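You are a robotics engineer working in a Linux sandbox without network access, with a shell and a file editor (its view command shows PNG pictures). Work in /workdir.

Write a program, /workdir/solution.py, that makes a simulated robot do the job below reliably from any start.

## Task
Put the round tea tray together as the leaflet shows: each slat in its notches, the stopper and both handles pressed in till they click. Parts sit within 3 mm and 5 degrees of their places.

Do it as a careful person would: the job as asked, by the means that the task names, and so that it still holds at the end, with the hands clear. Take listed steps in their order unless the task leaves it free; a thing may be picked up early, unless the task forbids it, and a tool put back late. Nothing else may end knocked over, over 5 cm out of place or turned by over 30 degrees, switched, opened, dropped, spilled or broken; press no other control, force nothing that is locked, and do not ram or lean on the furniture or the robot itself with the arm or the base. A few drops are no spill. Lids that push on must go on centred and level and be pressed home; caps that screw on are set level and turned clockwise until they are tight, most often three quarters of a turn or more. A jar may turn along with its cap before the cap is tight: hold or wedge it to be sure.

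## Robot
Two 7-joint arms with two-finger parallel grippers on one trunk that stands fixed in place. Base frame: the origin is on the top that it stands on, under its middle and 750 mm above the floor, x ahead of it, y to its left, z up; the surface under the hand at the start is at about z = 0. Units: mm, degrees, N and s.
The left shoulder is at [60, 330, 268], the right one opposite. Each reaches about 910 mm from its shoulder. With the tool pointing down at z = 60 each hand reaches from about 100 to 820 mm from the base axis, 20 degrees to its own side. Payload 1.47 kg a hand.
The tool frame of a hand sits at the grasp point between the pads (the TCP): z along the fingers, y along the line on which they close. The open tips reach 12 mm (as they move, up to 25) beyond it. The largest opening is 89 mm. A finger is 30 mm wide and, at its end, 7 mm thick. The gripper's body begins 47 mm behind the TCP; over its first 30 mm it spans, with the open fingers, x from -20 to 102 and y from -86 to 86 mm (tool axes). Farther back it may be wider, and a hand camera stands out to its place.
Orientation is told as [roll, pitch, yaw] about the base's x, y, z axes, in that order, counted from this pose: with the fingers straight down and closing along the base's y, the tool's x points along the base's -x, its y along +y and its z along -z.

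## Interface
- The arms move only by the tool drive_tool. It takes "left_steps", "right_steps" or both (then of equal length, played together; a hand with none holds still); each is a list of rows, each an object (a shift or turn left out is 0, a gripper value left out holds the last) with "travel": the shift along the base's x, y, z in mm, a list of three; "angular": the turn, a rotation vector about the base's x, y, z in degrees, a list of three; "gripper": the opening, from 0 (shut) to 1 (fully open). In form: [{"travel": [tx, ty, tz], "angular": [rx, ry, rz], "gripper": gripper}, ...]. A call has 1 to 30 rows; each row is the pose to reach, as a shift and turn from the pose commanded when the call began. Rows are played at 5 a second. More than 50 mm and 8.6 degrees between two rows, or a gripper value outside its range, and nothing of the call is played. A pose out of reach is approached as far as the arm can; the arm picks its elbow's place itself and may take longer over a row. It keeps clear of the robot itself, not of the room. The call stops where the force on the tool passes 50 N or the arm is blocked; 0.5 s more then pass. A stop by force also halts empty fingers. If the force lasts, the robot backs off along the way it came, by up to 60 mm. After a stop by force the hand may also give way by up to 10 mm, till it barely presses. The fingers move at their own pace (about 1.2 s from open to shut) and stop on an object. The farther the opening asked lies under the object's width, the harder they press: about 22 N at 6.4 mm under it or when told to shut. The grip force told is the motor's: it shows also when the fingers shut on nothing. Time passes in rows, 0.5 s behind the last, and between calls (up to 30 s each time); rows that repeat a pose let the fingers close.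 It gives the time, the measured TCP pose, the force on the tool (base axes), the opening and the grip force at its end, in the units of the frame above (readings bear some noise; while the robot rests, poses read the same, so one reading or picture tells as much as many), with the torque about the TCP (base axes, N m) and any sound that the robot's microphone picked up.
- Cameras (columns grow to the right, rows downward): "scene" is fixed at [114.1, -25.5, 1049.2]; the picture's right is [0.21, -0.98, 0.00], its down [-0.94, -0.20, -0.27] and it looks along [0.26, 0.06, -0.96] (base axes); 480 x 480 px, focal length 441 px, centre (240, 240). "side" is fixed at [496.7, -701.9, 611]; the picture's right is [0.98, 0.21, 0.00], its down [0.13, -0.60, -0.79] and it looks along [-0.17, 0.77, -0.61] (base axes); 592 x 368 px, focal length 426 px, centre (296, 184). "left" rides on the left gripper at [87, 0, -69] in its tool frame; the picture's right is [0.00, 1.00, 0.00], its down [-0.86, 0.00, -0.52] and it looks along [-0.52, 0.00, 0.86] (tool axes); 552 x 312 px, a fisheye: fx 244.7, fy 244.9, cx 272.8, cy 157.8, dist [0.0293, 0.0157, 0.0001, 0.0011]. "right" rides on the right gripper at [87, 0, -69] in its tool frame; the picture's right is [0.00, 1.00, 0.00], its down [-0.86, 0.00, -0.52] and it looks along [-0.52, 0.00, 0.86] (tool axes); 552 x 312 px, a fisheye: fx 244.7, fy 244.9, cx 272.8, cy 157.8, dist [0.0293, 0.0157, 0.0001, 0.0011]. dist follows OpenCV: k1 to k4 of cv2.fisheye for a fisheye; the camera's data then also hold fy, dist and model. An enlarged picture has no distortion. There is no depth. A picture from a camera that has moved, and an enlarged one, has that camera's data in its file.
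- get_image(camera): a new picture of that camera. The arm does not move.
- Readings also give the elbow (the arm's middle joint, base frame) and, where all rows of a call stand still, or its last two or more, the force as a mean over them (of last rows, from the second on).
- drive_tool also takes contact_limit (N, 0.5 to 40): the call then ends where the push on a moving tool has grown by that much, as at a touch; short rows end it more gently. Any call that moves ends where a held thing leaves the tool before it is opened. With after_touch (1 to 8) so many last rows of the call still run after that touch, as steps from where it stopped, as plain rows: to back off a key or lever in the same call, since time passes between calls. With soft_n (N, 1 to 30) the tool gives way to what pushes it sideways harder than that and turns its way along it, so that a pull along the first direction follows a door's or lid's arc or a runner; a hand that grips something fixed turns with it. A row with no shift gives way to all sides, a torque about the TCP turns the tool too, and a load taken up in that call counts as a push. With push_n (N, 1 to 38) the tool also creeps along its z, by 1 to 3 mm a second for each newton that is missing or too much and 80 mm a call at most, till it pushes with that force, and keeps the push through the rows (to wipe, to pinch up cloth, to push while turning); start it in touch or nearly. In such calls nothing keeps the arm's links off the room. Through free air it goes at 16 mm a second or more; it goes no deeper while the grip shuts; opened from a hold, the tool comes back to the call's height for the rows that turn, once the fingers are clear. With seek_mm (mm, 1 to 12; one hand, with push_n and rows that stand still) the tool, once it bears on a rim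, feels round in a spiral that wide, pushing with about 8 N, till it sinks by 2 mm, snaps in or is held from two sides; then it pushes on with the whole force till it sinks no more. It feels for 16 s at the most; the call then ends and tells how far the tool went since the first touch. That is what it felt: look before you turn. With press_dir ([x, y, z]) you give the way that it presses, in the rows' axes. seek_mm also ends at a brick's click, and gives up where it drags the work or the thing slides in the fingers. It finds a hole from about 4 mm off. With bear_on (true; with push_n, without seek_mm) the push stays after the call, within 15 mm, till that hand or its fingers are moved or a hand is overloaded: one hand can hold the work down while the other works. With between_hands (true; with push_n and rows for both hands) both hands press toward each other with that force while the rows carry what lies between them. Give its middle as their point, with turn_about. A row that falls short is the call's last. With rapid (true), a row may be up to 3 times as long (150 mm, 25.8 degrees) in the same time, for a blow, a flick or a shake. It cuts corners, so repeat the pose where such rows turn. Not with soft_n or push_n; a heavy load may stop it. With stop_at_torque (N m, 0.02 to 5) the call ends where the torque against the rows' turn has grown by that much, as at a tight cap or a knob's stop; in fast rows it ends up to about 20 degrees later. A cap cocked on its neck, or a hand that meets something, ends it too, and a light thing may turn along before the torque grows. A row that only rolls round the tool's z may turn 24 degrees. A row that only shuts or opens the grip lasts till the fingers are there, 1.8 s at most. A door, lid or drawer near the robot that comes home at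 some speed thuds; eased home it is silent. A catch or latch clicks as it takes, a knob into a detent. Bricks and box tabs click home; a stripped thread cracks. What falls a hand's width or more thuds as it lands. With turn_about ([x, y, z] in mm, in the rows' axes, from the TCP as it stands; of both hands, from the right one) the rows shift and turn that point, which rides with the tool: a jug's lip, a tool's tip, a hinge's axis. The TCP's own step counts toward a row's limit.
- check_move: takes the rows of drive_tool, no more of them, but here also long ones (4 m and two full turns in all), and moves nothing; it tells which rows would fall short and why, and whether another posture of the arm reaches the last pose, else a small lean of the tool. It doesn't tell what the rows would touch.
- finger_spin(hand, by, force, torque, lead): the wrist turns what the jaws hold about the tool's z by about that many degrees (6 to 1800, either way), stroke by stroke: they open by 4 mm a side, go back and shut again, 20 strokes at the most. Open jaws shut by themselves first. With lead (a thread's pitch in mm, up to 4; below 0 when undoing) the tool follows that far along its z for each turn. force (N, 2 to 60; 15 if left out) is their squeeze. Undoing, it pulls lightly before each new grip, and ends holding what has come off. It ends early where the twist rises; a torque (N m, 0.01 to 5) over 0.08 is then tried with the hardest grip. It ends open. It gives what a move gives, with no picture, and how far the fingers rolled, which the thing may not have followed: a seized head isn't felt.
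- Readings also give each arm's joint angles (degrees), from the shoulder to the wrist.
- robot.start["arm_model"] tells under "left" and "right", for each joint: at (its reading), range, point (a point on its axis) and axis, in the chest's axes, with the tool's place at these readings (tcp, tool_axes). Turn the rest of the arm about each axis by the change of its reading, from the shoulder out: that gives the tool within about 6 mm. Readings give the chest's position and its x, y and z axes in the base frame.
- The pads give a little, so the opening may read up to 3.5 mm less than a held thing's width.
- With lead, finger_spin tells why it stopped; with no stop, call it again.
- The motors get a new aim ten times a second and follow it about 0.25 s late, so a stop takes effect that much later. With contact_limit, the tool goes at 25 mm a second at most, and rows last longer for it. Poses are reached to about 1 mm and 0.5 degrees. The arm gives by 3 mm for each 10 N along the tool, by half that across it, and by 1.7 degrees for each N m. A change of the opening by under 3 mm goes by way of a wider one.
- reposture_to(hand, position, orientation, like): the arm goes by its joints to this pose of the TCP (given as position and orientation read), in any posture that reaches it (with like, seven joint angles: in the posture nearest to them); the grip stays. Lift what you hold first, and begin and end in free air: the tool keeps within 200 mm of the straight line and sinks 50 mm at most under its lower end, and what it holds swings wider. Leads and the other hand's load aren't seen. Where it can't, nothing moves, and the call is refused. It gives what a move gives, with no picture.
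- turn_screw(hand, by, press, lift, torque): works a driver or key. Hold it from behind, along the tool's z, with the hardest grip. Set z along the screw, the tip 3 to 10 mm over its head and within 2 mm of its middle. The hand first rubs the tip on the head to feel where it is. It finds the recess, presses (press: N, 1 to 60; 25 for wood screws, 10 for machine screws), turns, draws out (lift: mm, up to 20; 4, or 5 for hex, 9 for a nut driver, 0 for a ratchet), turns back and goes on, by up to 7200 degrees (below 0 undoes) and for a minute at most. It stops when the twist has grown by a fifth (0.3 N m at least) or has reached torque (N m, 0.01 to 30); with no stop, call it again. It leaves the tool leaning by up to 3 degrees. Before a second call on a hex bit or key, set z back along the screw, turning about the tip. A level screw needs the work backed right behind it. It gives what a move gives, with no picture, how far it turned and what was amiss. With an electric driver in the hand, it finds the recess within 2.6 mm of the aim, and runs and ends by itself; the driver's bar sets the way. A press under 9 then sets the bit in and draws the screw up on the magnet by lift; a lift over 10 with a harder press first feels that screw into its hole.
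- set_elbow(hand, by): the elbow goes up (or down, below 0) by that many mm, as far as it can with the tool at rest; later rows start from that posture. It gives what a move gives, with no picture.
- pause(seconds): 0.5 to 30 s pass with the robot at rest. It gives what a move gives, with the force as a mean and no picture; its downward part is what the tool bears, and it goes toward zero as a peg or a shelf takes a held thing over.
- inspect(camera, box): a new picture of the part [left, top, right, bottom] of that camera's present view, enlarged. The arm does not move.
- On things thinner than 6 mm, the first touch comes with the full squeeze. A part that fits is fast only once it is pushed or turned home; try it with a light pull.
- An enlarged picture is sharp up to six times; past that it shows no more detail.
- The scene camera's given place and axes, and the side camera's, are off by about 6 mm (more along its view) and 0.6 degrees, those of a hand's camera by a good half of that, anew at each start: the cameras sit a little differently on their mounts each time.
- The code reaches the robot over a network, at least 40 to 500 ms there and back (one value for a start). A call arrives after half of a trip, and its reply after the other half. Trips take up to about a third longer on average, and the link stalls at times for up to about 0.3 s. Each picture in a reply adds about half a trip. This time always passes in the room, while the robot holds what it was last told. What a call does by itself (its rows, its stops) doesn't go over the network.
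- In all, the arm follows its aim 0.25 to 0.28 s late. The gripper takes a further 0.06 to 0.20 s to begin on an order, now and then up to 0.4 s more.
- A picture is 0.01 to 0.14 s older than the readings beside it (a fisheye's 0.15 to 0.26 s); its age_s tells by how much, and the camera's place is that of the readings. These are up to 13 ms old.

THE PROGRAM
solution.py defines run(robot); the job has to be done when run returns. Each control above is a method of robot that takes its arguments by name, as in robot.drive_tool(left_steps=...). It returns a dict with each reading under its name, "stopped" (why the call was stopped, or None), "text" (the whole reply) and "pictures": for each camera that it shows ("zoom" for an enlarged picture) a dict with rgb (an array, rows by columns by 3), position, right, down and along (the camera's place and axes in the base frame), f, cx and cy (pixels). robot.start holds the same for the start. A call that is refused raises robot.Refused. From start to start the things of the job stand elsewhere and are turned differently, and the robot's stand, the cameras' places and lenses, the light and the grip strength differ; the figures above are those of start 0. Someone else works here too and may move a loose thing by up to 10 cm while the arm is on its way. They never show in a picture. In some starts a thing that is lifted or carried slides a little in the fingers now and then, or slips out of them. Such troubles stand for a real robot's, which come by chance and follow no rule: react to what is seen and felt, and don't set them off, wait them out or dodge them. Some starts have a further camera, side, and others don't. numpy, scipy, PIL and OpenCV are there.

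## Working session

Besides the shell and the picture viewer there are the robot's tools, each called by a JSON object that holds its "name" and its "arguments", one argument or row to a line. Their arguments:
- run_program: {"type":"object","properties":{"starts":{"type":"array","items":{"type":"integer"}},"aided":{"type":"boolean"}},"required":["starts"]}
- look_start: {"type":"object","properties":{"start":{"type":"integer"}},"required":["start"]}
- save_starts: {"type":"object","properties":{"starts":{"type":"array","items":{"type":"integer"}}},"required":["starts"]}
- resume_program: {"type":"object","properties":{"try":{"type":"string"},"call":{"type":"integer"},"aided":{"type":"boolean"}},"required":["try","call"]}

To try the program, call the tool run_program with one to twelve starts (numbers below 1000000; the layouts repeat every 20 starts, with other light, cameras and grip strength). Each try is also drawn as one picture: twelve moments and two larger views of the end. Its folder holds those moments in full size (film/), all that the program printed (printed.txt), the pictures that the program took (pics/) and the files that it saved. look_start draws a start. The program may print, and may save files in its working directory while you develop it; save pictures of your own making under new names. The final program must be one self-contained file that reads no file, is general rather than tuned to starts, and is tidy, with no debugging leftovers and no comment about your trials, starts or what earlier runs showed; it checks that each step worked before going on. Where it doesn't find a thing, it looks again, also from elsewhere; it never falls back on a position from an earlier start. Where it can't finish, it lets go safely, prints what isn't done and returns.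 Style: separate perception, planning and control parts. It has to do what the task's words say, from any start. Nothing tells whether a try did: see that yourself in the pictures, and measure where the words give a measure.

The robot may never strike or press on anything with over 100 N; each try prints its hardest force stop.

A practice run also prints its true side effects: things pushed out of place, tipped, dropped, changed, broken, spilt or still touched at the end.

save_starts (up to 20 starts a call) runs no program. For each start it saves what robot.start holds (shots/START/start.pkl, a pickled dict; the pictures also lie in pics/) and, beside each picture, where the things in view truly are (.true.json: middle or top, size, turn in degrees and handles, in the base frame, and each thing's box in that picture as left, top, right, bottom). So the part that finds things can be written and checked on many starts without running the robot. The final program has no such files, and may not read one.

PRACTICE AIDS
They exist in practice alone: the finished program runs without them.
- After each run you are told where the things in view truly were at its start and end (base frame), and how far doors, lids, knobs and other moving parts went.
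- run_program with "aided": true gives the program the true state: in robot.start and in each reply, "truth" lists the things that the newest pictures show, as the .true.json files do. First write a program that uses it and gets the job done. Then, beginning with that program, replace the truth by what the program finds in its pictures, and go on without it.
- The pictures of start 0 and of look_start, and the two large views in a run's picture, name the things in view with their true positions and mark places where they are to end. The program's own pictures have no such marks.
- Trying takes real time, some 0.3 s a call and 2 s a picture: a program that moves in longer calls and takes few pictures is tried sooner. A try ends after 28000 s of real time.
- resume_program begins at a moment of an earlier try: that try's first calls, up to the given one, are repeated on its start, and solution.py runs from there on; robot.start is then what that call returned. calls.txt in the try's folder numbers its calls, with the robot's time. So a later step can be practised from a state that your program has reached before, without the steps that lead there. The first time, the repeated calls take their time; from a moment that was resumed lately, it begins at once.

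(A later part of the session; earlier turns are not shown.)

```bash
cd /workdir; cat src/50_control*; sed -n 1,250p src/60_job.py
```

```text
# ======================================================================
# Control: the two hands
# ======================================================================

class Link:
    """The robot, with its newest readings and what it has heard."""

    def __init__(self, robot):
        self.robot, self.readings = robot, robot.start
        self.latched = None     # true after the click of a snap fit, false after one has popped open

    def call(self, name, **arguments):
        try:
            reply = getattr(self.robot, name)(**arguments)
        except self.robot.Refused as refusal:
            raise Blocked(f"{name} was refused: {refusal}") from None
        if "left_position" in reply:
            self.readings = reply
        for sound in re.findall("snap|click|pop", str(reply.get("heard"))):
            self.latched = sound != "pop"
        return reply


@dataclass
class Held:
    shape: Shape
    T: np.ndarray       # the part in the tool's frame
    width: float
    setbacks: int = 0

    def roll_over(self):
        """Notes that a slat is held across its height rather than its width, or the other way round."""
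        self.T, self.width = self.T @ spin(90 * X), round(self.shape.size[1:].sum() - self.width)


class Hand:
    """One arm with its gripper and its camera.

    Each move ends a little off its aim, anew each time. So moves are reckoned from the aim,
    which the rows of drive_tool count from, and not from the measured pose."""

    GIVE = np.array([0.15, 0.15, 0.3])      # mm for each N, along the tool's axes

    def __init__(self, link, side):
        self.link, self.side = link, side
        self.arm = Arm(side, link.robot.start)
        self.lens = link.robot.start["pictures"][side]
        self.camera_error, self.held = np.zeros(6), None
        self.aim = self.T

    def _read(self, name):
        return np.array(self.link.readings[f"{self.side}_{name}"], float)

    @property
    def T(self):
        turn = Rotation.from_euler("xyz", self._read("orientation"), degrees=True)
        return pose(self._read("position"), turn.as_matrix() @ TOOL_DOWN)

    @property
    def q(self):
        return self._read("joint angles")

    @property
    def force(self):
        return self._read("wrist_force")

    @property
    def opening(self):
        return float(self._read("opening"))

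    @property
    def load(self):
        return self.held and apply(self.held.T, self.held.shape.outline)

    @property
    def part(self):
        return Fit(self.T @ self.held.T, self.held.shape)

    @property
    def boxes(self):
        return gripper_boxes(self.opening).at(self.T)

    def _arrive(self, aim):
        """Notes the aim after a move and tells that it was reached, unless the readings speak against it."""
        unloaded = self.T @ pose(-self.GIVE * (self.force @ self.T[:3, :3]))
        distance, angle = gap(aim, unloaded)
        self.aim = aim if distance < 3 and angle < 2 else unloaded
        return distance < 4 and angle < 3

    def _drive(self, rows, **options):
        return self.link.call("drive_tool", **{f"{self.side}_steps": rows}, **options)

    def _rows(self, T, pace, rest):
        shift, turn = T[:3, 3] - self.aim[:3, 3], rotvec(T[:3, :3] @ self.aim[:3, :3].T)
        count = min(int(max(np.linalg.norm(shift) / pace, np.linalg.norm(turn) / 7)) + 1, 30 - rest)
        shares = np.minimum(np.arange(1, count + rest + 1) / count, 1)
        return [{"travel": (share * shift).tolist(), "angular": (share * turn).tolist()} for share in shares]

    def can_reach(self, T):
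        """Whether the robot, which keeps clear of its own body, would take the tool straight to T."""
        reply = self.link.call("check_move", **{f"{self.side}_steps": self._rows(T, 15, 0)})
        return f"{self.side} hand would fall short" not in reply

    def line(self, T, pace=30.0, rest=1, **options):
        """Moves the tool straight to T, at most pace mm in a row; tells whether it was stopped short."""
        shift, stopped = T[:3, 3] - self.aim[:3, 3], self._drive(self._rows(T, pace, rest), **options)["stopped"]
        share = (self.T[:3, 3] - self.aim[:3, 3]) @ shift / max(shift @ shift, 1e-6) if stopped else 1
        arrived = self._arrive(blend(self.aim, T, np.clip(share, 0, 1)))
        return bool(stopped) or not arrived

    def feel(self, T, pace, limit, rest=1):
        """Moves straight to T but stops where the force has grown by limit; tells whether it did."""
        return self.line(T, pace, rest, contact_limit=limit)

    def seek(self):
        """Presses down and feels round in a spiral for a hole."""
        self._drive([{}] * 3, push_n=9, seek_mm=4, press_dir=[0, 0, -1])
        self._arrive(self.T)

    def wipe(self, way):
        """Moves a level way while pressing down lightly."""
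        self._drive([{"travel": (share * way).tolist()} for share in np.linspace(0, 1, 12)], push_n=4)
        self._arrive(self.T)

    def burdened(self):
        """Whether more than a part hangs on the tool."""
        if self.force[2] < -0.9:
            self.link.call("pause", seconds=1.5)
        return self.force[2] < -1.3

    def touched(self):
        """Points on what a finger has come down on; the torque under a light push tells which finger it is."""
        T, tip = self.T, tip_reach(self.opening)
        self.line(backed(self.aim, -2.2), 1, rest=5)
        force, torque = self.force @ T[:3, :3], 1000 * self._read("wrist_torque") @ T[:3, :3]
        inner, outer = np.copysign(self.opening / 2 + np.array([2, 12]), -torque[0] - tip * force[1])
        return Boxes([-HALF_FINGER, HALF_FINGER, inner, outer, tip, tip], T).surface(0.7)

    def open_to(self, opening):
        self._drive([{"gripper": float(np.clip(opening / FULL_OPENING, 0, 1))}] * 2)

    def hop(self, q):
        """Goes by the joints to posture q; tells whether it got there."""
        T = self.arm.tool(q)[0]
        reply = self.link.call("reposture_to", hand=self.side, position=T[:3, 3].tolist(),
                               orientation=roll_pitch_yaw(T[:3, :3] @ TOOL_DOWN), like=q.tolist())
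        self._arrive(T)
        return not reply["stopped"] and np.abs(self.q - q).max() < 25

    def travel(self, space, q):
        """Goes to posture q along a clear route."""
        route = space.route(self.q, q)
        if route is None:
            raise Blocked(f"no clear way for the {self.side} hand")
        try:
            for stop in route:
                arrived = self.hop(stop)
                self.check_hold()
                if not arrived:
                    raise Blocked(f"the {self.side} hand was held up")
        except Blocked:
            self.arm.barred = np.vstack([self.arm.barred, q])
            raise

    def check_hold(self):
        """Makes sure that the fingers still stand as they did on the held part."""
        if self.held and not -3.5 < self.opening - self.held.width < 2.5:
            self.open_to(0)
            if self.opening < 3:
                self.held, shape = None, self.held.shape
                raise Dropped(shape)
            self.held.width = self.opening
            raise Misheld("it has turned in the fingers")

    def close_on(self, shape, grip, T):
        """Shuts the fingers on a part that lies as a grip at tool pose T expects it."""
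        self.open_to(0)
        if abs(self.opening - grip.width) > 2.4:
            raise Setback("the fingers did not close on it as they should")
        self.held = Held(shape, shifted(inv(grip.T), apply(inv(self.T), T[:3, 3]) * (1, 0, 1)), grip.width)
        if shape.kind == "slat" and (self.opening < 13.5 if grip.width == 14 else self.opening > 14):
            self.held.roll_over()

    def let_go(self, spare):
        """Opens the fingers by spare mm and draws them back off the part."""
        self.open_to(self.opening + spare)
        self.held = None
        self.feel(backed(self.aim, 25), 6, 6)

    def pixels(self, points):
        """Where points show in the hand camera's fisheye picture."""
        seen = apply(inv(nudged(self.T @ CAMERA_MOUNT, self.camera_error)), points)
        off = np.maximum(np.hypot(seen[:, 0], seen[:, 1]), 1e-9)
        angle = np.arctan2(off, seen[:, 2])
        bent = angle * (1 + sum(k * angle ** (2 * n + 2) for n, k in enumerate(self.lens["dist"])))
        return (self.lens["cx"], self.lens["cy"]) + seen[:, :2] * (bent / off)[:, None] * self.lens["f"]

    def look(self, points=None, shields=()):
        """An enlarged picture that takes in the points, or else the middle of the view."""
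        rows, columns = self.lens["rgb"].shape[:2]
        low, high = np.array([(columns - rows) / 2, 0]), np.array([(columns + rows) / 2, rows])
        if points is not None:
            pixels = self.pixels(points)
            low = np.clip(pixels.min(0), (low[0] - 50, 0), (high[0], rows - 50))
            high = np.clip(pixels.max(0), low + 50, (high[0] + 50, rows))
        picture = self.link.call("inspect", camera=self.side, box=[int(v) for v in (*low, *high)])["pictures"]["zoom"]
        told = pose(picture["position"], frame_from(x=picture["right"], z=picture["along"]))
        return View(picture, blend(told, self.T @ CAMERA_MOUNT, 0.5), self, [self.boxes, *shields])
# ======================================================================
# The job
# ======================================================================

ATTEMPTS = 12
# Survey stations on one side: the camera's x and y, and the x on the table at which it looks.
STATIONS = ((430, 130, 400), (470, 330, 500), (400, 330, 290))
STATION_SHIFTS = ((0, 0), (-50, -40), (30, 30))
# Waiting places of a tool, from its shoulder: ahead, outward and up.
WAITING = ((250, 0, 70), (270, 90, 130), (150, 220, 90), (300, 30, 260), (60, 280, 120))
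SEATED = 2.8                    # mm above its place from which on a part has entered its seat
PRESS_FORCES = (8, 8, 12, 18, 26)
SEAT_SIZE, SEAT_ANGLE = (6.0, 4.2, 3.6), 4.2    # how far off a long part may seem in its seat: mm along its axes, degrees


def surroundings(fit, margin=18):
    """Points round a part, for framing it in a picture."""
    return fit.box(margin).corners()[0]


class Team:
    """Both hands at the bench: getting about, and looking."""

    def __init__(self, robot):
        self.link = Link(robot)
        self.hands = [Hand(self.link, "right"), Hand(self.link, "left")]
        self.bench = Bench([hand.arm for hand in self.hands], [hand.q for hand in self.hands])

    def partner(self, hand):
        return self.hands[hand is self.hands[0]]

    def nearest(self, point):
        """Both hands, the one whose shoulder is nearer first."""
        return sorted(self.hands, key=lambda hand: np.linalg.norm(hand.arm.shoulder - point))

    def space(self, hand, alone=False):
        other = self.partner(hand)
        return Space(hand.arm, self.bench.airspace(), hand.opening, hand.load,
                     None if alone else other.arm.obstacle(other.q, other.load))

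    def step_aside(self, hand, coming=None):
        """Sends a hand to a waiting place that is clear of the other arm, also in a posture that this is to take."""
        space, other = self.space(hand), self.partner(hand)
        future = other.arm.obstacle(other.q if coming is None else coming, other.load)
        for room, (ahead, outward, up) in itertools.product((40, 15), WAITING):
            T = pose(hand.arm.shoulder + (ahead, np.sign(hand.arm.shoulder[1]) * outward, up), tool_rotation(180))
            there = gap(T, hand.T)[0] < 10
            q = hand.q if there else space.posture(T, 5)
            if q is not None and hand.arm.room(q, future) > room:
                return None if there else hand.travel(space, q)
        raise Blocked(f"the {hand.side} hand finds no place to wait")

    def go(self, hand, q, alone=True):
        """Takes a hand to a posture, if alone then once the other is out of its way; tells whether it got there."""
        try:
            if alone:
                self.step_aside(self.partner(hand), q)
            hand.travel(self.space(hand), q)
        except Blocked:
            return False
        return True

    def views(self, hand, points, distance, count, taken=(), options=CLOSE_VIEWS, apart=25, alone=True, hidden=None):
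        """The pictures taken so far of some points, and more from other directions till there are count;
        hidden may rule out places of the camera."""
        space, views, target = self.space(hand, alone), list(taken), points.mean(0)
        shields = [] if alone else [self.partner(hand).boxes]
        for yaw, pitch, farther in options:
            if len(views) >= count:
                break
            T = viewpoint(target, distance * farther, heading(target - hand.arm.shoulder) + 180 + yaw, pitch)
            eye = (T @ CAMERA_MOUNT)[:3, 3]
            if any(angle_between(eye - target, view.T[:3, 3] - target) < apart for view in views) \
                    or self.bench.fixed.clearance(np.linspace(target, eye, 20)[5:]).min() < 0 \
                    or any(shield.hides(points, eye).mean() > 0.3 for shield in shields) or (hidden and hidden(eye)):
                continue
            q = space.posture(T, 10, near=hand.q)
            if q is not None and self.go(hand, q, alone):
                views.append(hand.look(points, shields))
        return views

    def survey(self, shift, stereo=False):
        """Pictures of the whole table; with stereo, three at each station from which heights can be told."""
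        stations = []
        for hand, (x, y, ahead) in itertools.product(self.hands, STATIONS):
            outward = np.sign(hand.arm.shoulder[1]) * Y
            R = tool_rotation(180, 31.2 + np.degrees(np.arctan2(ahead - x, 450)))
            T = pose(np.array([x + shift[0], 0, 450]) + (y + shift[1]) * outward - R @ CAMERA_MOUNT[:3, 3], R)
            steps = [shifted(T, -40 * X), shifted(T, -40 * outward)] if stereo else []
            q = self.space(hand, alone=True).posture(T, 5, then=steps)
            if q is not None and self.go(hand, q):
                stations.append([hand.look()])
                for step in steps:
                    hand.line(step, 45)
                    stations[-1].append(hand.look())
        return stations

    def prepare(self):
        """Finds the tub and what stands around it, calibrates both cameras on the tub, and spots the parts."""
        for hand in self.hands:
            q = hand.arm.raised(hand.q, 335)
            if q is not None:
                hand.hop(q)
        for shift in STATION_SHIFTS:
            stations = self.survey(shift, stereo=True)
            self.bench.tub = spot_tub([views[0] for views in stations]) if len(stations) > 3 else None
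            if self.bench.tub is not None:
                break
        else:
            raise Setback("the tub was not found")
        self.bench.take_in(np.vstack([tall_points(views) for views in stations]), margin=14)
        for hand in self.hands:
            self.calibrate(hand)
        self.bench.take_in(np.vstack([tall_points(views) for views in stations]), margin=4)
        overview = [views[0] for views in stations]
        self.bench.clutter, self.bench.greys = clutter_map(overview), grey_things(overview)
        self.bench.loose = spot_parts(overview, [place.shape for place in leaflet()], self.bench.may_hold_parts)
        self.bench.bound()

    def tub_outline(self):
        return apply(self.bench.tub, ring(125, 25, 16))

    def calibrate(self, hand):
        for distance in (270, 310, 250):
            views = self.views(hand, self.tub_outline(), distance, 5, options=ROUND_VIEWS, apart=15)
            fit = measure_tub(self.bench.tub, views, rough=True, calibrate=True)
            if len(views) >= 3 and fit.support > 0.55:
                hand.camera_error, self.bench.tub = fit.mount, fit.T
                return
            self.spot_tub_again()
        raise Setback(f"the {hand.side} camera could not be calibrated")

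    def spot_tub_again(self):
        for shift in STATION_SHIFTS:
            T = spot_tub([views[0] for views in self.survey(shift)])
            if T is not None:
                self.bench.tub = min((T @ S for S in HALF_TURN), key=lambda T: gap(T, self.bench.tub)[1])
                return
        raise Setback("the tub was not found")

    def find_tub(self, hand, count=2, taken=()):
        """Measures the tub anew, seeking it over the whole table if it has gone; returns the pictures."""
        for _ in range(3):
            views = self.views(hand, self.tub_outline(), 250, count, taken, apart=35)
            fit = max((measure_tub(self.bench.tub, views, self.bench.covers(), rough) for rough in (False, True)),
                      key=lambda fit: fit.support)
            if fit.support > 0.5:
                self.bench.tub = fit.T
                return views
            self.spot_tub_again()
            taken = ()
        raise Setback("the tub could not be measured")

    def spot_parts_again(self, missing, shift):
        """Surveys the table anew, and then the tray's top, for the missing parts not yet measured from close by."""
        def wanted():
            return list((Counter(missing) - Counter(fit.shape for fit in bench.loose)).elements())

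        bench, overview = self.bench, [views[0] for views in self.survey(shift)]
        if overview:
            bench.loose, bench.greys = [fit for fit in bench.loose if fit.measured], grey_things(overview)
            bench.loose += spot_parts(overview, wanted(), bench.may_hold_parts)
            bench.loose += spot_parts(overview, wanted(), bench.on_tray, TUB_HEIGHT + 6, TUB_HEIGHT - 1)

    def close_views(self, fit):
        """Two pictures of a loose part, if possible from where the tub hides little of it."""
        def hidden(eye):
            return any(screen.hides(apply(fit.T, fit.shape.outline), eye).mean() > 0.25 for screen in screens)

        views = []
        for screens, hand in itertools.product((self.bench.screens(fit), []), self.nearest(fit.T[:3, 3])):
            views = self.views(hand, surroundings(fit, 22), 166 + 0.4 * fit.shape.size[0], 2, views, hidden=hidden)
        return views

    def find_part(self, shape, missing):
        """A closely measured part of a shape, with its pictures; missing lists all shapes not yet fitted."""
        bench, shifts = self.bench, list(STATION_SHIFTS)
        for _ in range(12):
            known = [fit for fit in bench.loose if fit.shape is shape]
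            if not known and len(shifts) < len(STATION_SHIFTS):
                known = [fit for fit in bench.loose if not fit.measured and fit.shape.resembles(shape)]
            if not known and not shifts:
                break
            if not known:
                self.spot_parts_again(missing, shifts.pop(0))
                continue
            rough = min(known, key=lambda fit: bench.rank(fit) + abs(fit.shape.size[0] - shape.size[0]) / 50)
            views = self.close_views(rough)
            fit = measure_part(rough, views, bench.covers(rough) + bench.screens(rough), missing)
            bench.loose = [other for other in bench.loose if other is not rough] + [fit] * (fit is not None)
            if fit and fit.shape is shape:
                return fit, views
        for fit in bench.loose:
            fit.measured = False
        raise Lost("it was not found")


class Fitter(Team):
    """Picks up the parts, passes them between the hands, and fits them."""

    def __init__(self, robot):
        super().__init__(robot)
        self.places = leaflet()

    def missing(self):
        return [place for place in self.places if place not in self.bench.fitted]

    def holder(self):
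        return next((hand for hand in self.hands if hand.held), None)

    def pick(self, fit, views, place):
        """Picks up a measured part, and returns the hand that holds it."""
        planner, hands = Planner(self.bench, without=fit), {hand.arm: hand for hand in self.nearest(fit.T[:3, 3])}
        for _ in range(0 if self.bench.hemmed_in(fit) else 5):
            arm, reach = planner.picking(list(hands), fit, place)
            if reach is None:
                break
            hands[arm].open_to(reach.opening)
            if self.go(hands[arm], reach.q) and hands[arm].can_reach(reach.T):
                self.grasp(hands[arm], reach, fit, views, planner)
                return hands[arm]
            self.bench.mishaps.append(reach.T)
        self.drag(fit, planner)
        raise Setback("it lay too close to something to be gripped")

    def touch(self, fit, planner, way=0 * Z):
        """Sets the shut finger tips of a hand on a part; returns the hand, or None if neither gets there."""
        for hand in self.nearest(fit.T[:3, 3]):
            for reach in itertools.islice(planner.pressings(hand.arm, fit, way), 3):
                hand.open_to(0)
                if self.go(hand, reach.q):
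                    hand.feel(shifted(reach.T, 10 * Z), 8, 3) or hand.feel(shifted(reach.T, -5 * Z), 1.2, 3)
                    return hand
        return None

    def slide(self, fit, planner, way):
        """Slides a part a level way under the shut finger tips; tells whether a hand got there."""
        hand = self.touch(fit, planner, way)
        if hand:
            hand.wipe(way)
            hand.line(shifted(hand.aim, 50 * Z), 15)
        return hand is not None

    def drag(self, fit, planner):
        """Drags a part a little toward open ground. If it cannot, the next try heeds fewer obstacles."""
        for way in planner.drags(fit):
            if self.slide(fit, planner, way):
                self.bench.mishaps.append(shifted(fit.T, way))
                self.bench.bumps.clear()
                fit.T = shifted(fit.T, way / 2)
```

```bash
cd /workdir; sed -n 251,600p src/60_job.py
```

```text
                return
        self.bench.doubt_obstacles(fit)

    def grasp(self, hand, reach, fit, views, planner):
        """From above a part: makes sure that it is still there, grips it and lifts it."""
        self.bench.mishaps.append(reach.T)
        view, covers = hand.look(surroundings(fit)), self.bench.covers(fit) + self.bench.screens(fit)
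        check = fit_part(fit.shape, fit.T, [view], (7, 4, 2.5, 2, 2), freedom=(20, 20, 0.5, 0.5, 0.5, 15), covers=covers)
        if check.support < 0.3 or np.linalg.norm(check.T[:2, 3] - fit.T[:2, 3]) > 3.5:
            raise Setback("it has moved")
        part = fit_part(fit.shape, fit.T, views + [view], (3, 2, 1.5, 1.5), rise=4, covers=covers).on_table()
        T = shifted(reach.T, part[:3, 3] - fit.T[:3, 3])
        if hand.feel(backed(T, 14), 10, 5) or hand.feel(T, 1.5, 3):
            if (T[:3, 3] - hand.T[:3, 3]) @ T[:3, 2] > (2.0 if fit.shape is HANDLE else 3.5):
                self.bench.bumps.append(hand.touched())
                raise Setback("the fingers met something on the way down")
        hand.close_on(fit.shape, reach.grip, T)
        self.bench.loose.remove(fit)
        self.lift(hand, planner.lifting(hand.aim, fit))
        self.bench.mishaps.pop()
        self.bench.bumps.clear()

    def lift(self, hand, poses):
        """Lifts a part through some poses. One that catches, or stays wedged in something, is let go where it lay."""
        start = hand.aim
        if hand.held.shape.long and len(poses) == 1:
            hand.feel(shifted(start, 9 * Z), 3, 8, rest=4)
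            stuck = hand.burdened() and not self.work_free(hand, start)
        else:
            stuck = False
        stuck = stuck or any(hand.feel(T, 8, 8) for T in poses)
        hand.check_hold()
        if stuck:
            hand.feel(start, 3, 4)
            self.bench.loose.append(hand.part)
            hand.let_go(SPARE_OPENING)
            raise Setback("it is caught on something")

    def work_free(self, hand, start):
        """Levers a wedged part up about each end in turn and waggles it; tells whether it came free."""
        part, size = start @ hand.held.T, hand.held.shape.size
        for end in (1, -1, 1, -1):
            hand.feel(start, 2, 4)
            foot = apply(part, end * size[0] / 2 * X)
            foot[2] = apply(part, hand.held.shape.corners)[:, 2].min()
            tipped = swung(start, foot, 9 * end * np.cross(Z, part[:3, 0]))
            for yaw in (0, 3.5, -3.5, 0):
                hand.line(swung(tipped, apply(part, end * size[0] / 3 * X), yaw * Z), 1.5)
            hand.feel(shifted(tipped, 8 * Z), 3, 8, rest=4)
            hand.check_hold()
            if not hand.burdened():
                return True
            hand.feel(tipped, 3, 4)
        return False

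    def examine(self, hand, views):
        """Measures how a part sits in a hand. The other hand's camera looks too if the part seems to have slid,
        and at a handle, whose pins one camera cannot place well enough."""
        hand.check_hold()
        held, tool, firm = hand.held, hand.T, None
        expected = tool @ held.T
        fit = measure_held(held.shape, expected, tool, held.width, views)
        if len(views) == 1:
            firm = check_held(held.shape, expected, tool, views[0])
            if firm.support < max(0.45, fit.support - 0.1) or gap(firm.T, expected)[0] > 1.8:
                firm = None
            if firm is None or held.shape is HANDLE:
                views = self.views(self.partner(hand), surroundings(hand.part, 14), 210, 3, views, apart=35, alone=False)
                fit = measure_held(held.shape, expected, tool, held.width, views)
        if fit.support > 0.4 and len(views) > 1:
            held.T = inv(tool) @ fit.T
        elif firm:
            held.T = inv(tool) @ blend(expected, firm.T, 0.6)
        else:
            raise Misheld("it was not made out in the fingers")

    def pass_over(self, giver, place):
        """Passes a part to the other hand, and returns that."""
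        taker, held = self.partner(giver), giver.held
        passings = Planner(self.bench).passings(giver.arm, taker.arm, place, held.T, held.width)
        for giving, taking in itertools.islice(passings, 4):
            taker.open_to(taking.opening)
            if self.go(giver, giving.q) and self.go(taker, taking.q, alone=False):
                break
        else:
            raise Misheld("it cannot be fitted from this grip")
        around, grip = surroundings(giver.part), taking.grip
        views = [giver.look(around, [taker.boxes]), taker.look(around, [giver.boxes])]
        if held.shape.kind == "slat":
            upright, rolled = (measure_held(held.shape, giver.part.T @ spin(roll * X), giver.T, held.width, views)
                               for roll in (0, 90))
            if rolled.support > upright.support + 0.1:
                held.roll_over()
        self.examine(giver, views)
        T = min((giver.part.T @ S @ grip.T for S in held.shape.symmetries), key=lambda T: gap(T, taking.T)[1])
        if gap(T, taking.T)[1] > 20 or not hands_clear(inv(giver.T) @ T, held.width, grip.width, 1.0):
            raise Setback("it sits otherwise in the fingers than planned")
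        self.bench.mishaps.append(giving.T)
        if taker.line(backed(T, 50), 15) or taker.feel(backed(T, 14), 10, 4) or taker.feel(T, 2, 3):
            raise Setback("the taking hand met something")
        giver.check_hold()
        taker.close_on(held.shape, grip, T)
        giver.let_go(SPARE_OPENING)
        giver.line(backed(giver.aim, 50), 20)
        taker.check_hold()
        self.bench.mishaps.pop()
        return taker

    def line_up(self, hand, place):
        """Brings a part over its place and measures both there; returns the hand and its tool pose for fitting."""
        for _ in range(6):
            reach = Planner(self.bench).fitting(hand.arm, place, hand.held.T, hand.held.width)
            if reach is None:
                hand = self.pass_over(hand, place)
                continue
            if not self.go(hand, reach.q):
                self.bench.mishaps.append(reach.T)
                continue
            view = hand.look()
            self.examine(hand, [view])
            tub = measure_tub(self.bench.tub, [view], self.bench.covers() + [hand.part.box()], turn=0.3)
            if tub.support < 0.4 or gap(tub.T, self.bench.tub)[0] > 2.5:
                self.find_tub(hand)
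                continue
            self.bench.tub = blend(self.bench.tub, tub.T, 0.6)
            aims = Planner(self.bench).aims(place, hand.held.T, hand.held.width)
            T = min(aims, key=lambda T: gap(T, reach.T)[1], default=None)
            if T is not None and gap(T, reach.T)[1] < 25:
                return hand, T
        raise Misheld("it could not be lined up with its place")

    def lower(self, hand, place, T):
        """Lowers a held part toward tool pose T, with a light push where it rubs; tells whether it is in its seat."""
        def seated():
            hand.check_hold()
            return hand.T[2, 3] - T[2, 3] < SEATED or (place.clicks and self.link.latched)

        for _ in range(3):
            hand.feel(shifted(T, -4 * Z), 1.0, 6)
            if seated():
                return True
            height = hand.T[2, 3]
            hand.line(shifted(hand.aim, -2.5 * Z), 1.0, rest=3)
            if hand.force[2] > 2.5 or height - hand.T[2, 3] < 1:
                break
        if place.clicks and not seated():
            hand.seek()
        return seated()

    def seat(self, hand, place, T):
        """Brings a held part into its seat. Where it catches, it is tried again to the side to which the edge pushes."""
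        hand.line(shifted(T, (hand.T[2, 3] - T[2, 3]) * Z), 15)
        if hand.feel(shifted(T, (place.depth + 4) * Z), 6, 4):
            hand.check_hold()
            raise Setback("it met something above its place")
        aside = np.zeros(3)
        for guess in (X, -X) if place.clicks else (X, -X, Y, -Y, 0 * X):
            if self.lower(hand, place, shifted(T, aside)):
                return
            push = hand.force * (1, 1, 0)
            aside = aside + 1.2 * unit(push) if np.linalg.norm(push) > 1.3 else 1.8 * self.bench.tub[:3, :3] @ guess
            hand.line(shifted(hand.aim, (T[2, 3] + place.depth + 5 - hand.T[2, 3]) * Z), 4)
            hand.line(shifted(T, aside + (place.depth + 2.5) * Z))
        raise Setback("it did not go in")

    def press(self, hand):
        """Presses straight down, harder each time, till a snap fit has clicked. If that pops open, it is eased first."""
        for force in PRESS_FORCES:
            if self.link.latched:
                return
            if self.link.latched is not None:
                hand.line(shifted(hand.aim, 3 * Z), 1.5)
                self.link.latched, force = None, PRESS_FORCES[0]
            hand.feel(shifted(hand.aim, -(5 + 0.6 * force) * Z), 1.0, force)

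    def insert(self, hand, place, T):
        """Seats a part, presses it home if it is to click, lets go, and books it as fitted."""
        if place.clicks:
            self.link.latched = None
        self.seat(hand, place, T)
        if place.clicks:
            self.press(hand)
        elif hand.force[2] > 2.5:
            hand.line(shifted(hand.aim, (hand.T[2, 3] - hand.aim[2, 3]) * Z))
        hand.let_go(LEAST_SPARE if place.shape.kind == "slat" else SPARE_OPENING)
        hand.line(shifted(hand.aim, 35 * Z), 20)
        own = Fit(self.bench.goal(place), place.shape)
        if place.clicks and not self.link.latched:
            self.press_home(own)
            if not self.link.latched:
                self.bench.loose.append(own)
                raise Setback("it did not click")
        self.bench.fitted[place] = inv(self.bench.tub) @ own.T

    def press_home(self, fit):
        """Presses with shut finger tips on a part that stands in its seat."""
        hand = self.touch(fit, Planner(self.bench))
        if hand:
            self.press(hand)
            hand.line(shifted(hand.aim, 50 * Z), 15)

    def judge(self, place, views):
        """A long part's pose near its place, and whether it sits in its seat there."""
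        goal = self.bench.tub @ place.T
        fit = measure_fitted(place.shape, goal, views, self.bench.covers(place))
        offset = np.linalg.norm(apply(inv(goal), fit.T[:3, 3]) / SEAT_SIZE)
        return fit, fit.support > 0.4 and offset < 1 and place.shape.error(fit.T, goal)[1] < SEAT_ANGLE

    def confirm(self, hand, place):
        """Looks at a part that was let go in its place, and books it as it is found: fitted, or loose again."""
        views = self.find_tub(hand, 2, [hand.look()])
        if not place.clicks and not self.verify(place, views, hand):
            raise Setback("it does not sit in its place")

    def verify(self, place, views, hand):
        """Books a part as the pictures, and more of them if in doubt, show it; tells whether it sits in its place."""
        fit, sits = self.judge(place, views)
        if not sits:
            fit, sits = self.judge(place, self.find_tub(hand, len(views) + 2, views))
        if sits:
            self.bench.fitted[place] = inv(self.bench.tub) @ fit.T
        else:
            self.bench.unbook(place, fit)
        return sits

    def put_down(self, hand):
        """Lays the held part on the table."""
        held = hand.held
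        for reach in itertools.islice(Planner(self.bench).restings(hand.arm, held.shape, held.T, held.width), 6):
            if self.go(hand, reach.q):
                hand.feel(shifted(reach.T, 25 * Z), 5, 3) or hand.feel(shifted(reach.T, -8 * Z), 1.5, 3)
                self.bench.loose.append(hand.part)
                hand.let_go(SPARE_OPENING)
                hand.line(shifted(hand.aim, 50 * Z), 20)
                return

    def withdraw(self):
        """Draws both hands back into free air."""
        for hand in sorted(self.hands, key=lambda hand: hand.held is not None):
            space = self.space(hand)
            if space.clearances(hand.q).min() < 0:
                if not hand.held:
                    hand.open_to(hand.opening + LEAST_SPARE)
                    hand.feel(backed(hand.aim, 60), 8, 8)
                hand.feel(shifted(hand.aim, max(5 - space.hand_room(hand.aim), 1) * Z), 8, 8)

    def recover(self, setback):
        """Gets ready for a new attempt; a part that is held badly, or will not go in, is laid down."""
        try:
            if isinstance(setback, Dropped):
                self.bench.loose = [fit for fit in self.bench.loose if fit.shape is not setback.shape]
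            self.withdraw()
            hand = self.holder()
            if hand:
                hand.check_hold()
                hand.held.setbacks += 1
                if isinstance(setback, Misheld) or hand.held.setbacks > 2:
                    self.put_down(hand)
        except (Dropped, Misheld) as further:
            self.recover(further)
        except Setback:
            self.withdraw()

    def fill(self, place):
        """Fits one part; tells whether that worked."""
        attempts, shapes = ATTEMPTS, [other.shape for other in self.missing()]
        while attempts > 0 and place not in self.bench.fitted:
            try:
                hand = self.holder() or self.pick(*self.find_part(place.shape, shapes), place)
                hand, T = self.line_up(hand, place)
                self.insert(hand, place, T)
                self.confirm(hand, place)
            except Setback as setback:
                print(f"{place.shape.name}: {setback}")
                attempts -= setback.weight
                self.recover(setback)
        return place in self.bench.fitted

    def review(self):
        """Looks over the tray. Slats that are out of their seats, and handles after a pop, are booked as loose."""
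        hand = self.hands[0]
        views = self.find_tub(hand, 3)
        for place in list(self.bench.fitted):
            if place.shape.kind == "slat":
                self.verify(place, views, hand)
            elif place.shape is HANDLE and not self.link.latched:
                self.bench.unbook(place, Fit(self.bench.goal(place), HANDLE))

    def true_up(self, limit):
        """Slides the slat that lies farthest off its place back there, if that is over limit mm; tells whether it did."""
        slat, way = self.bench.stray_slat()
        slat.T = shifted(slat.T, 2 * Z)
        return np.linalg.norm(way) > limit and self.slide(slat, Planner(self.bench), way)

    def assemble(self, places, limit):
        """Fills places in their order till a review finds the parts seated and the slats true; tells whether it did."""
        for rounds_left in range(4, -1, -1):
            if not all(self.fill(place) for place in self.missing() if place in places):
                return False
            self.review()
            if not set(self.missing()) & set(places) and not (rounds_left and self.true_up(limit)):
                return True
        return False

    def finish(self):
        """Lays down what is still held, and takes both hands away from the table."""
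        self.recover(Misheld())
        for hand in self.hands:
            with suppress(Setback):
                self.step_aside(hand)


def run(robot):
    fitter = Fitter(robot)
    try:
        fitter.prepare()
        if fitter.assemble([place for place in fitter.places if place.shape is not HANDLE], limit=2.0):
            fitter.assemble(fitter.places, limit=2.6)
    except (Setback, ValueError, cv2.error) as error:
        print(f"Stopped: {error}")
    finally:
        fitter.finish()
    missing = [place.shape.name for place in fitter.missing()]
    if missing:
        print(f"Not fitted: {', '.join(missing)}")
    elif np.linalg.norm(fitter.bench.stray_slat()[1]) > 3:
        print("All parts are fitted, but a slat seems to lie over 3 mm off its place.")
    else:
        print("The tray is put together.")
```

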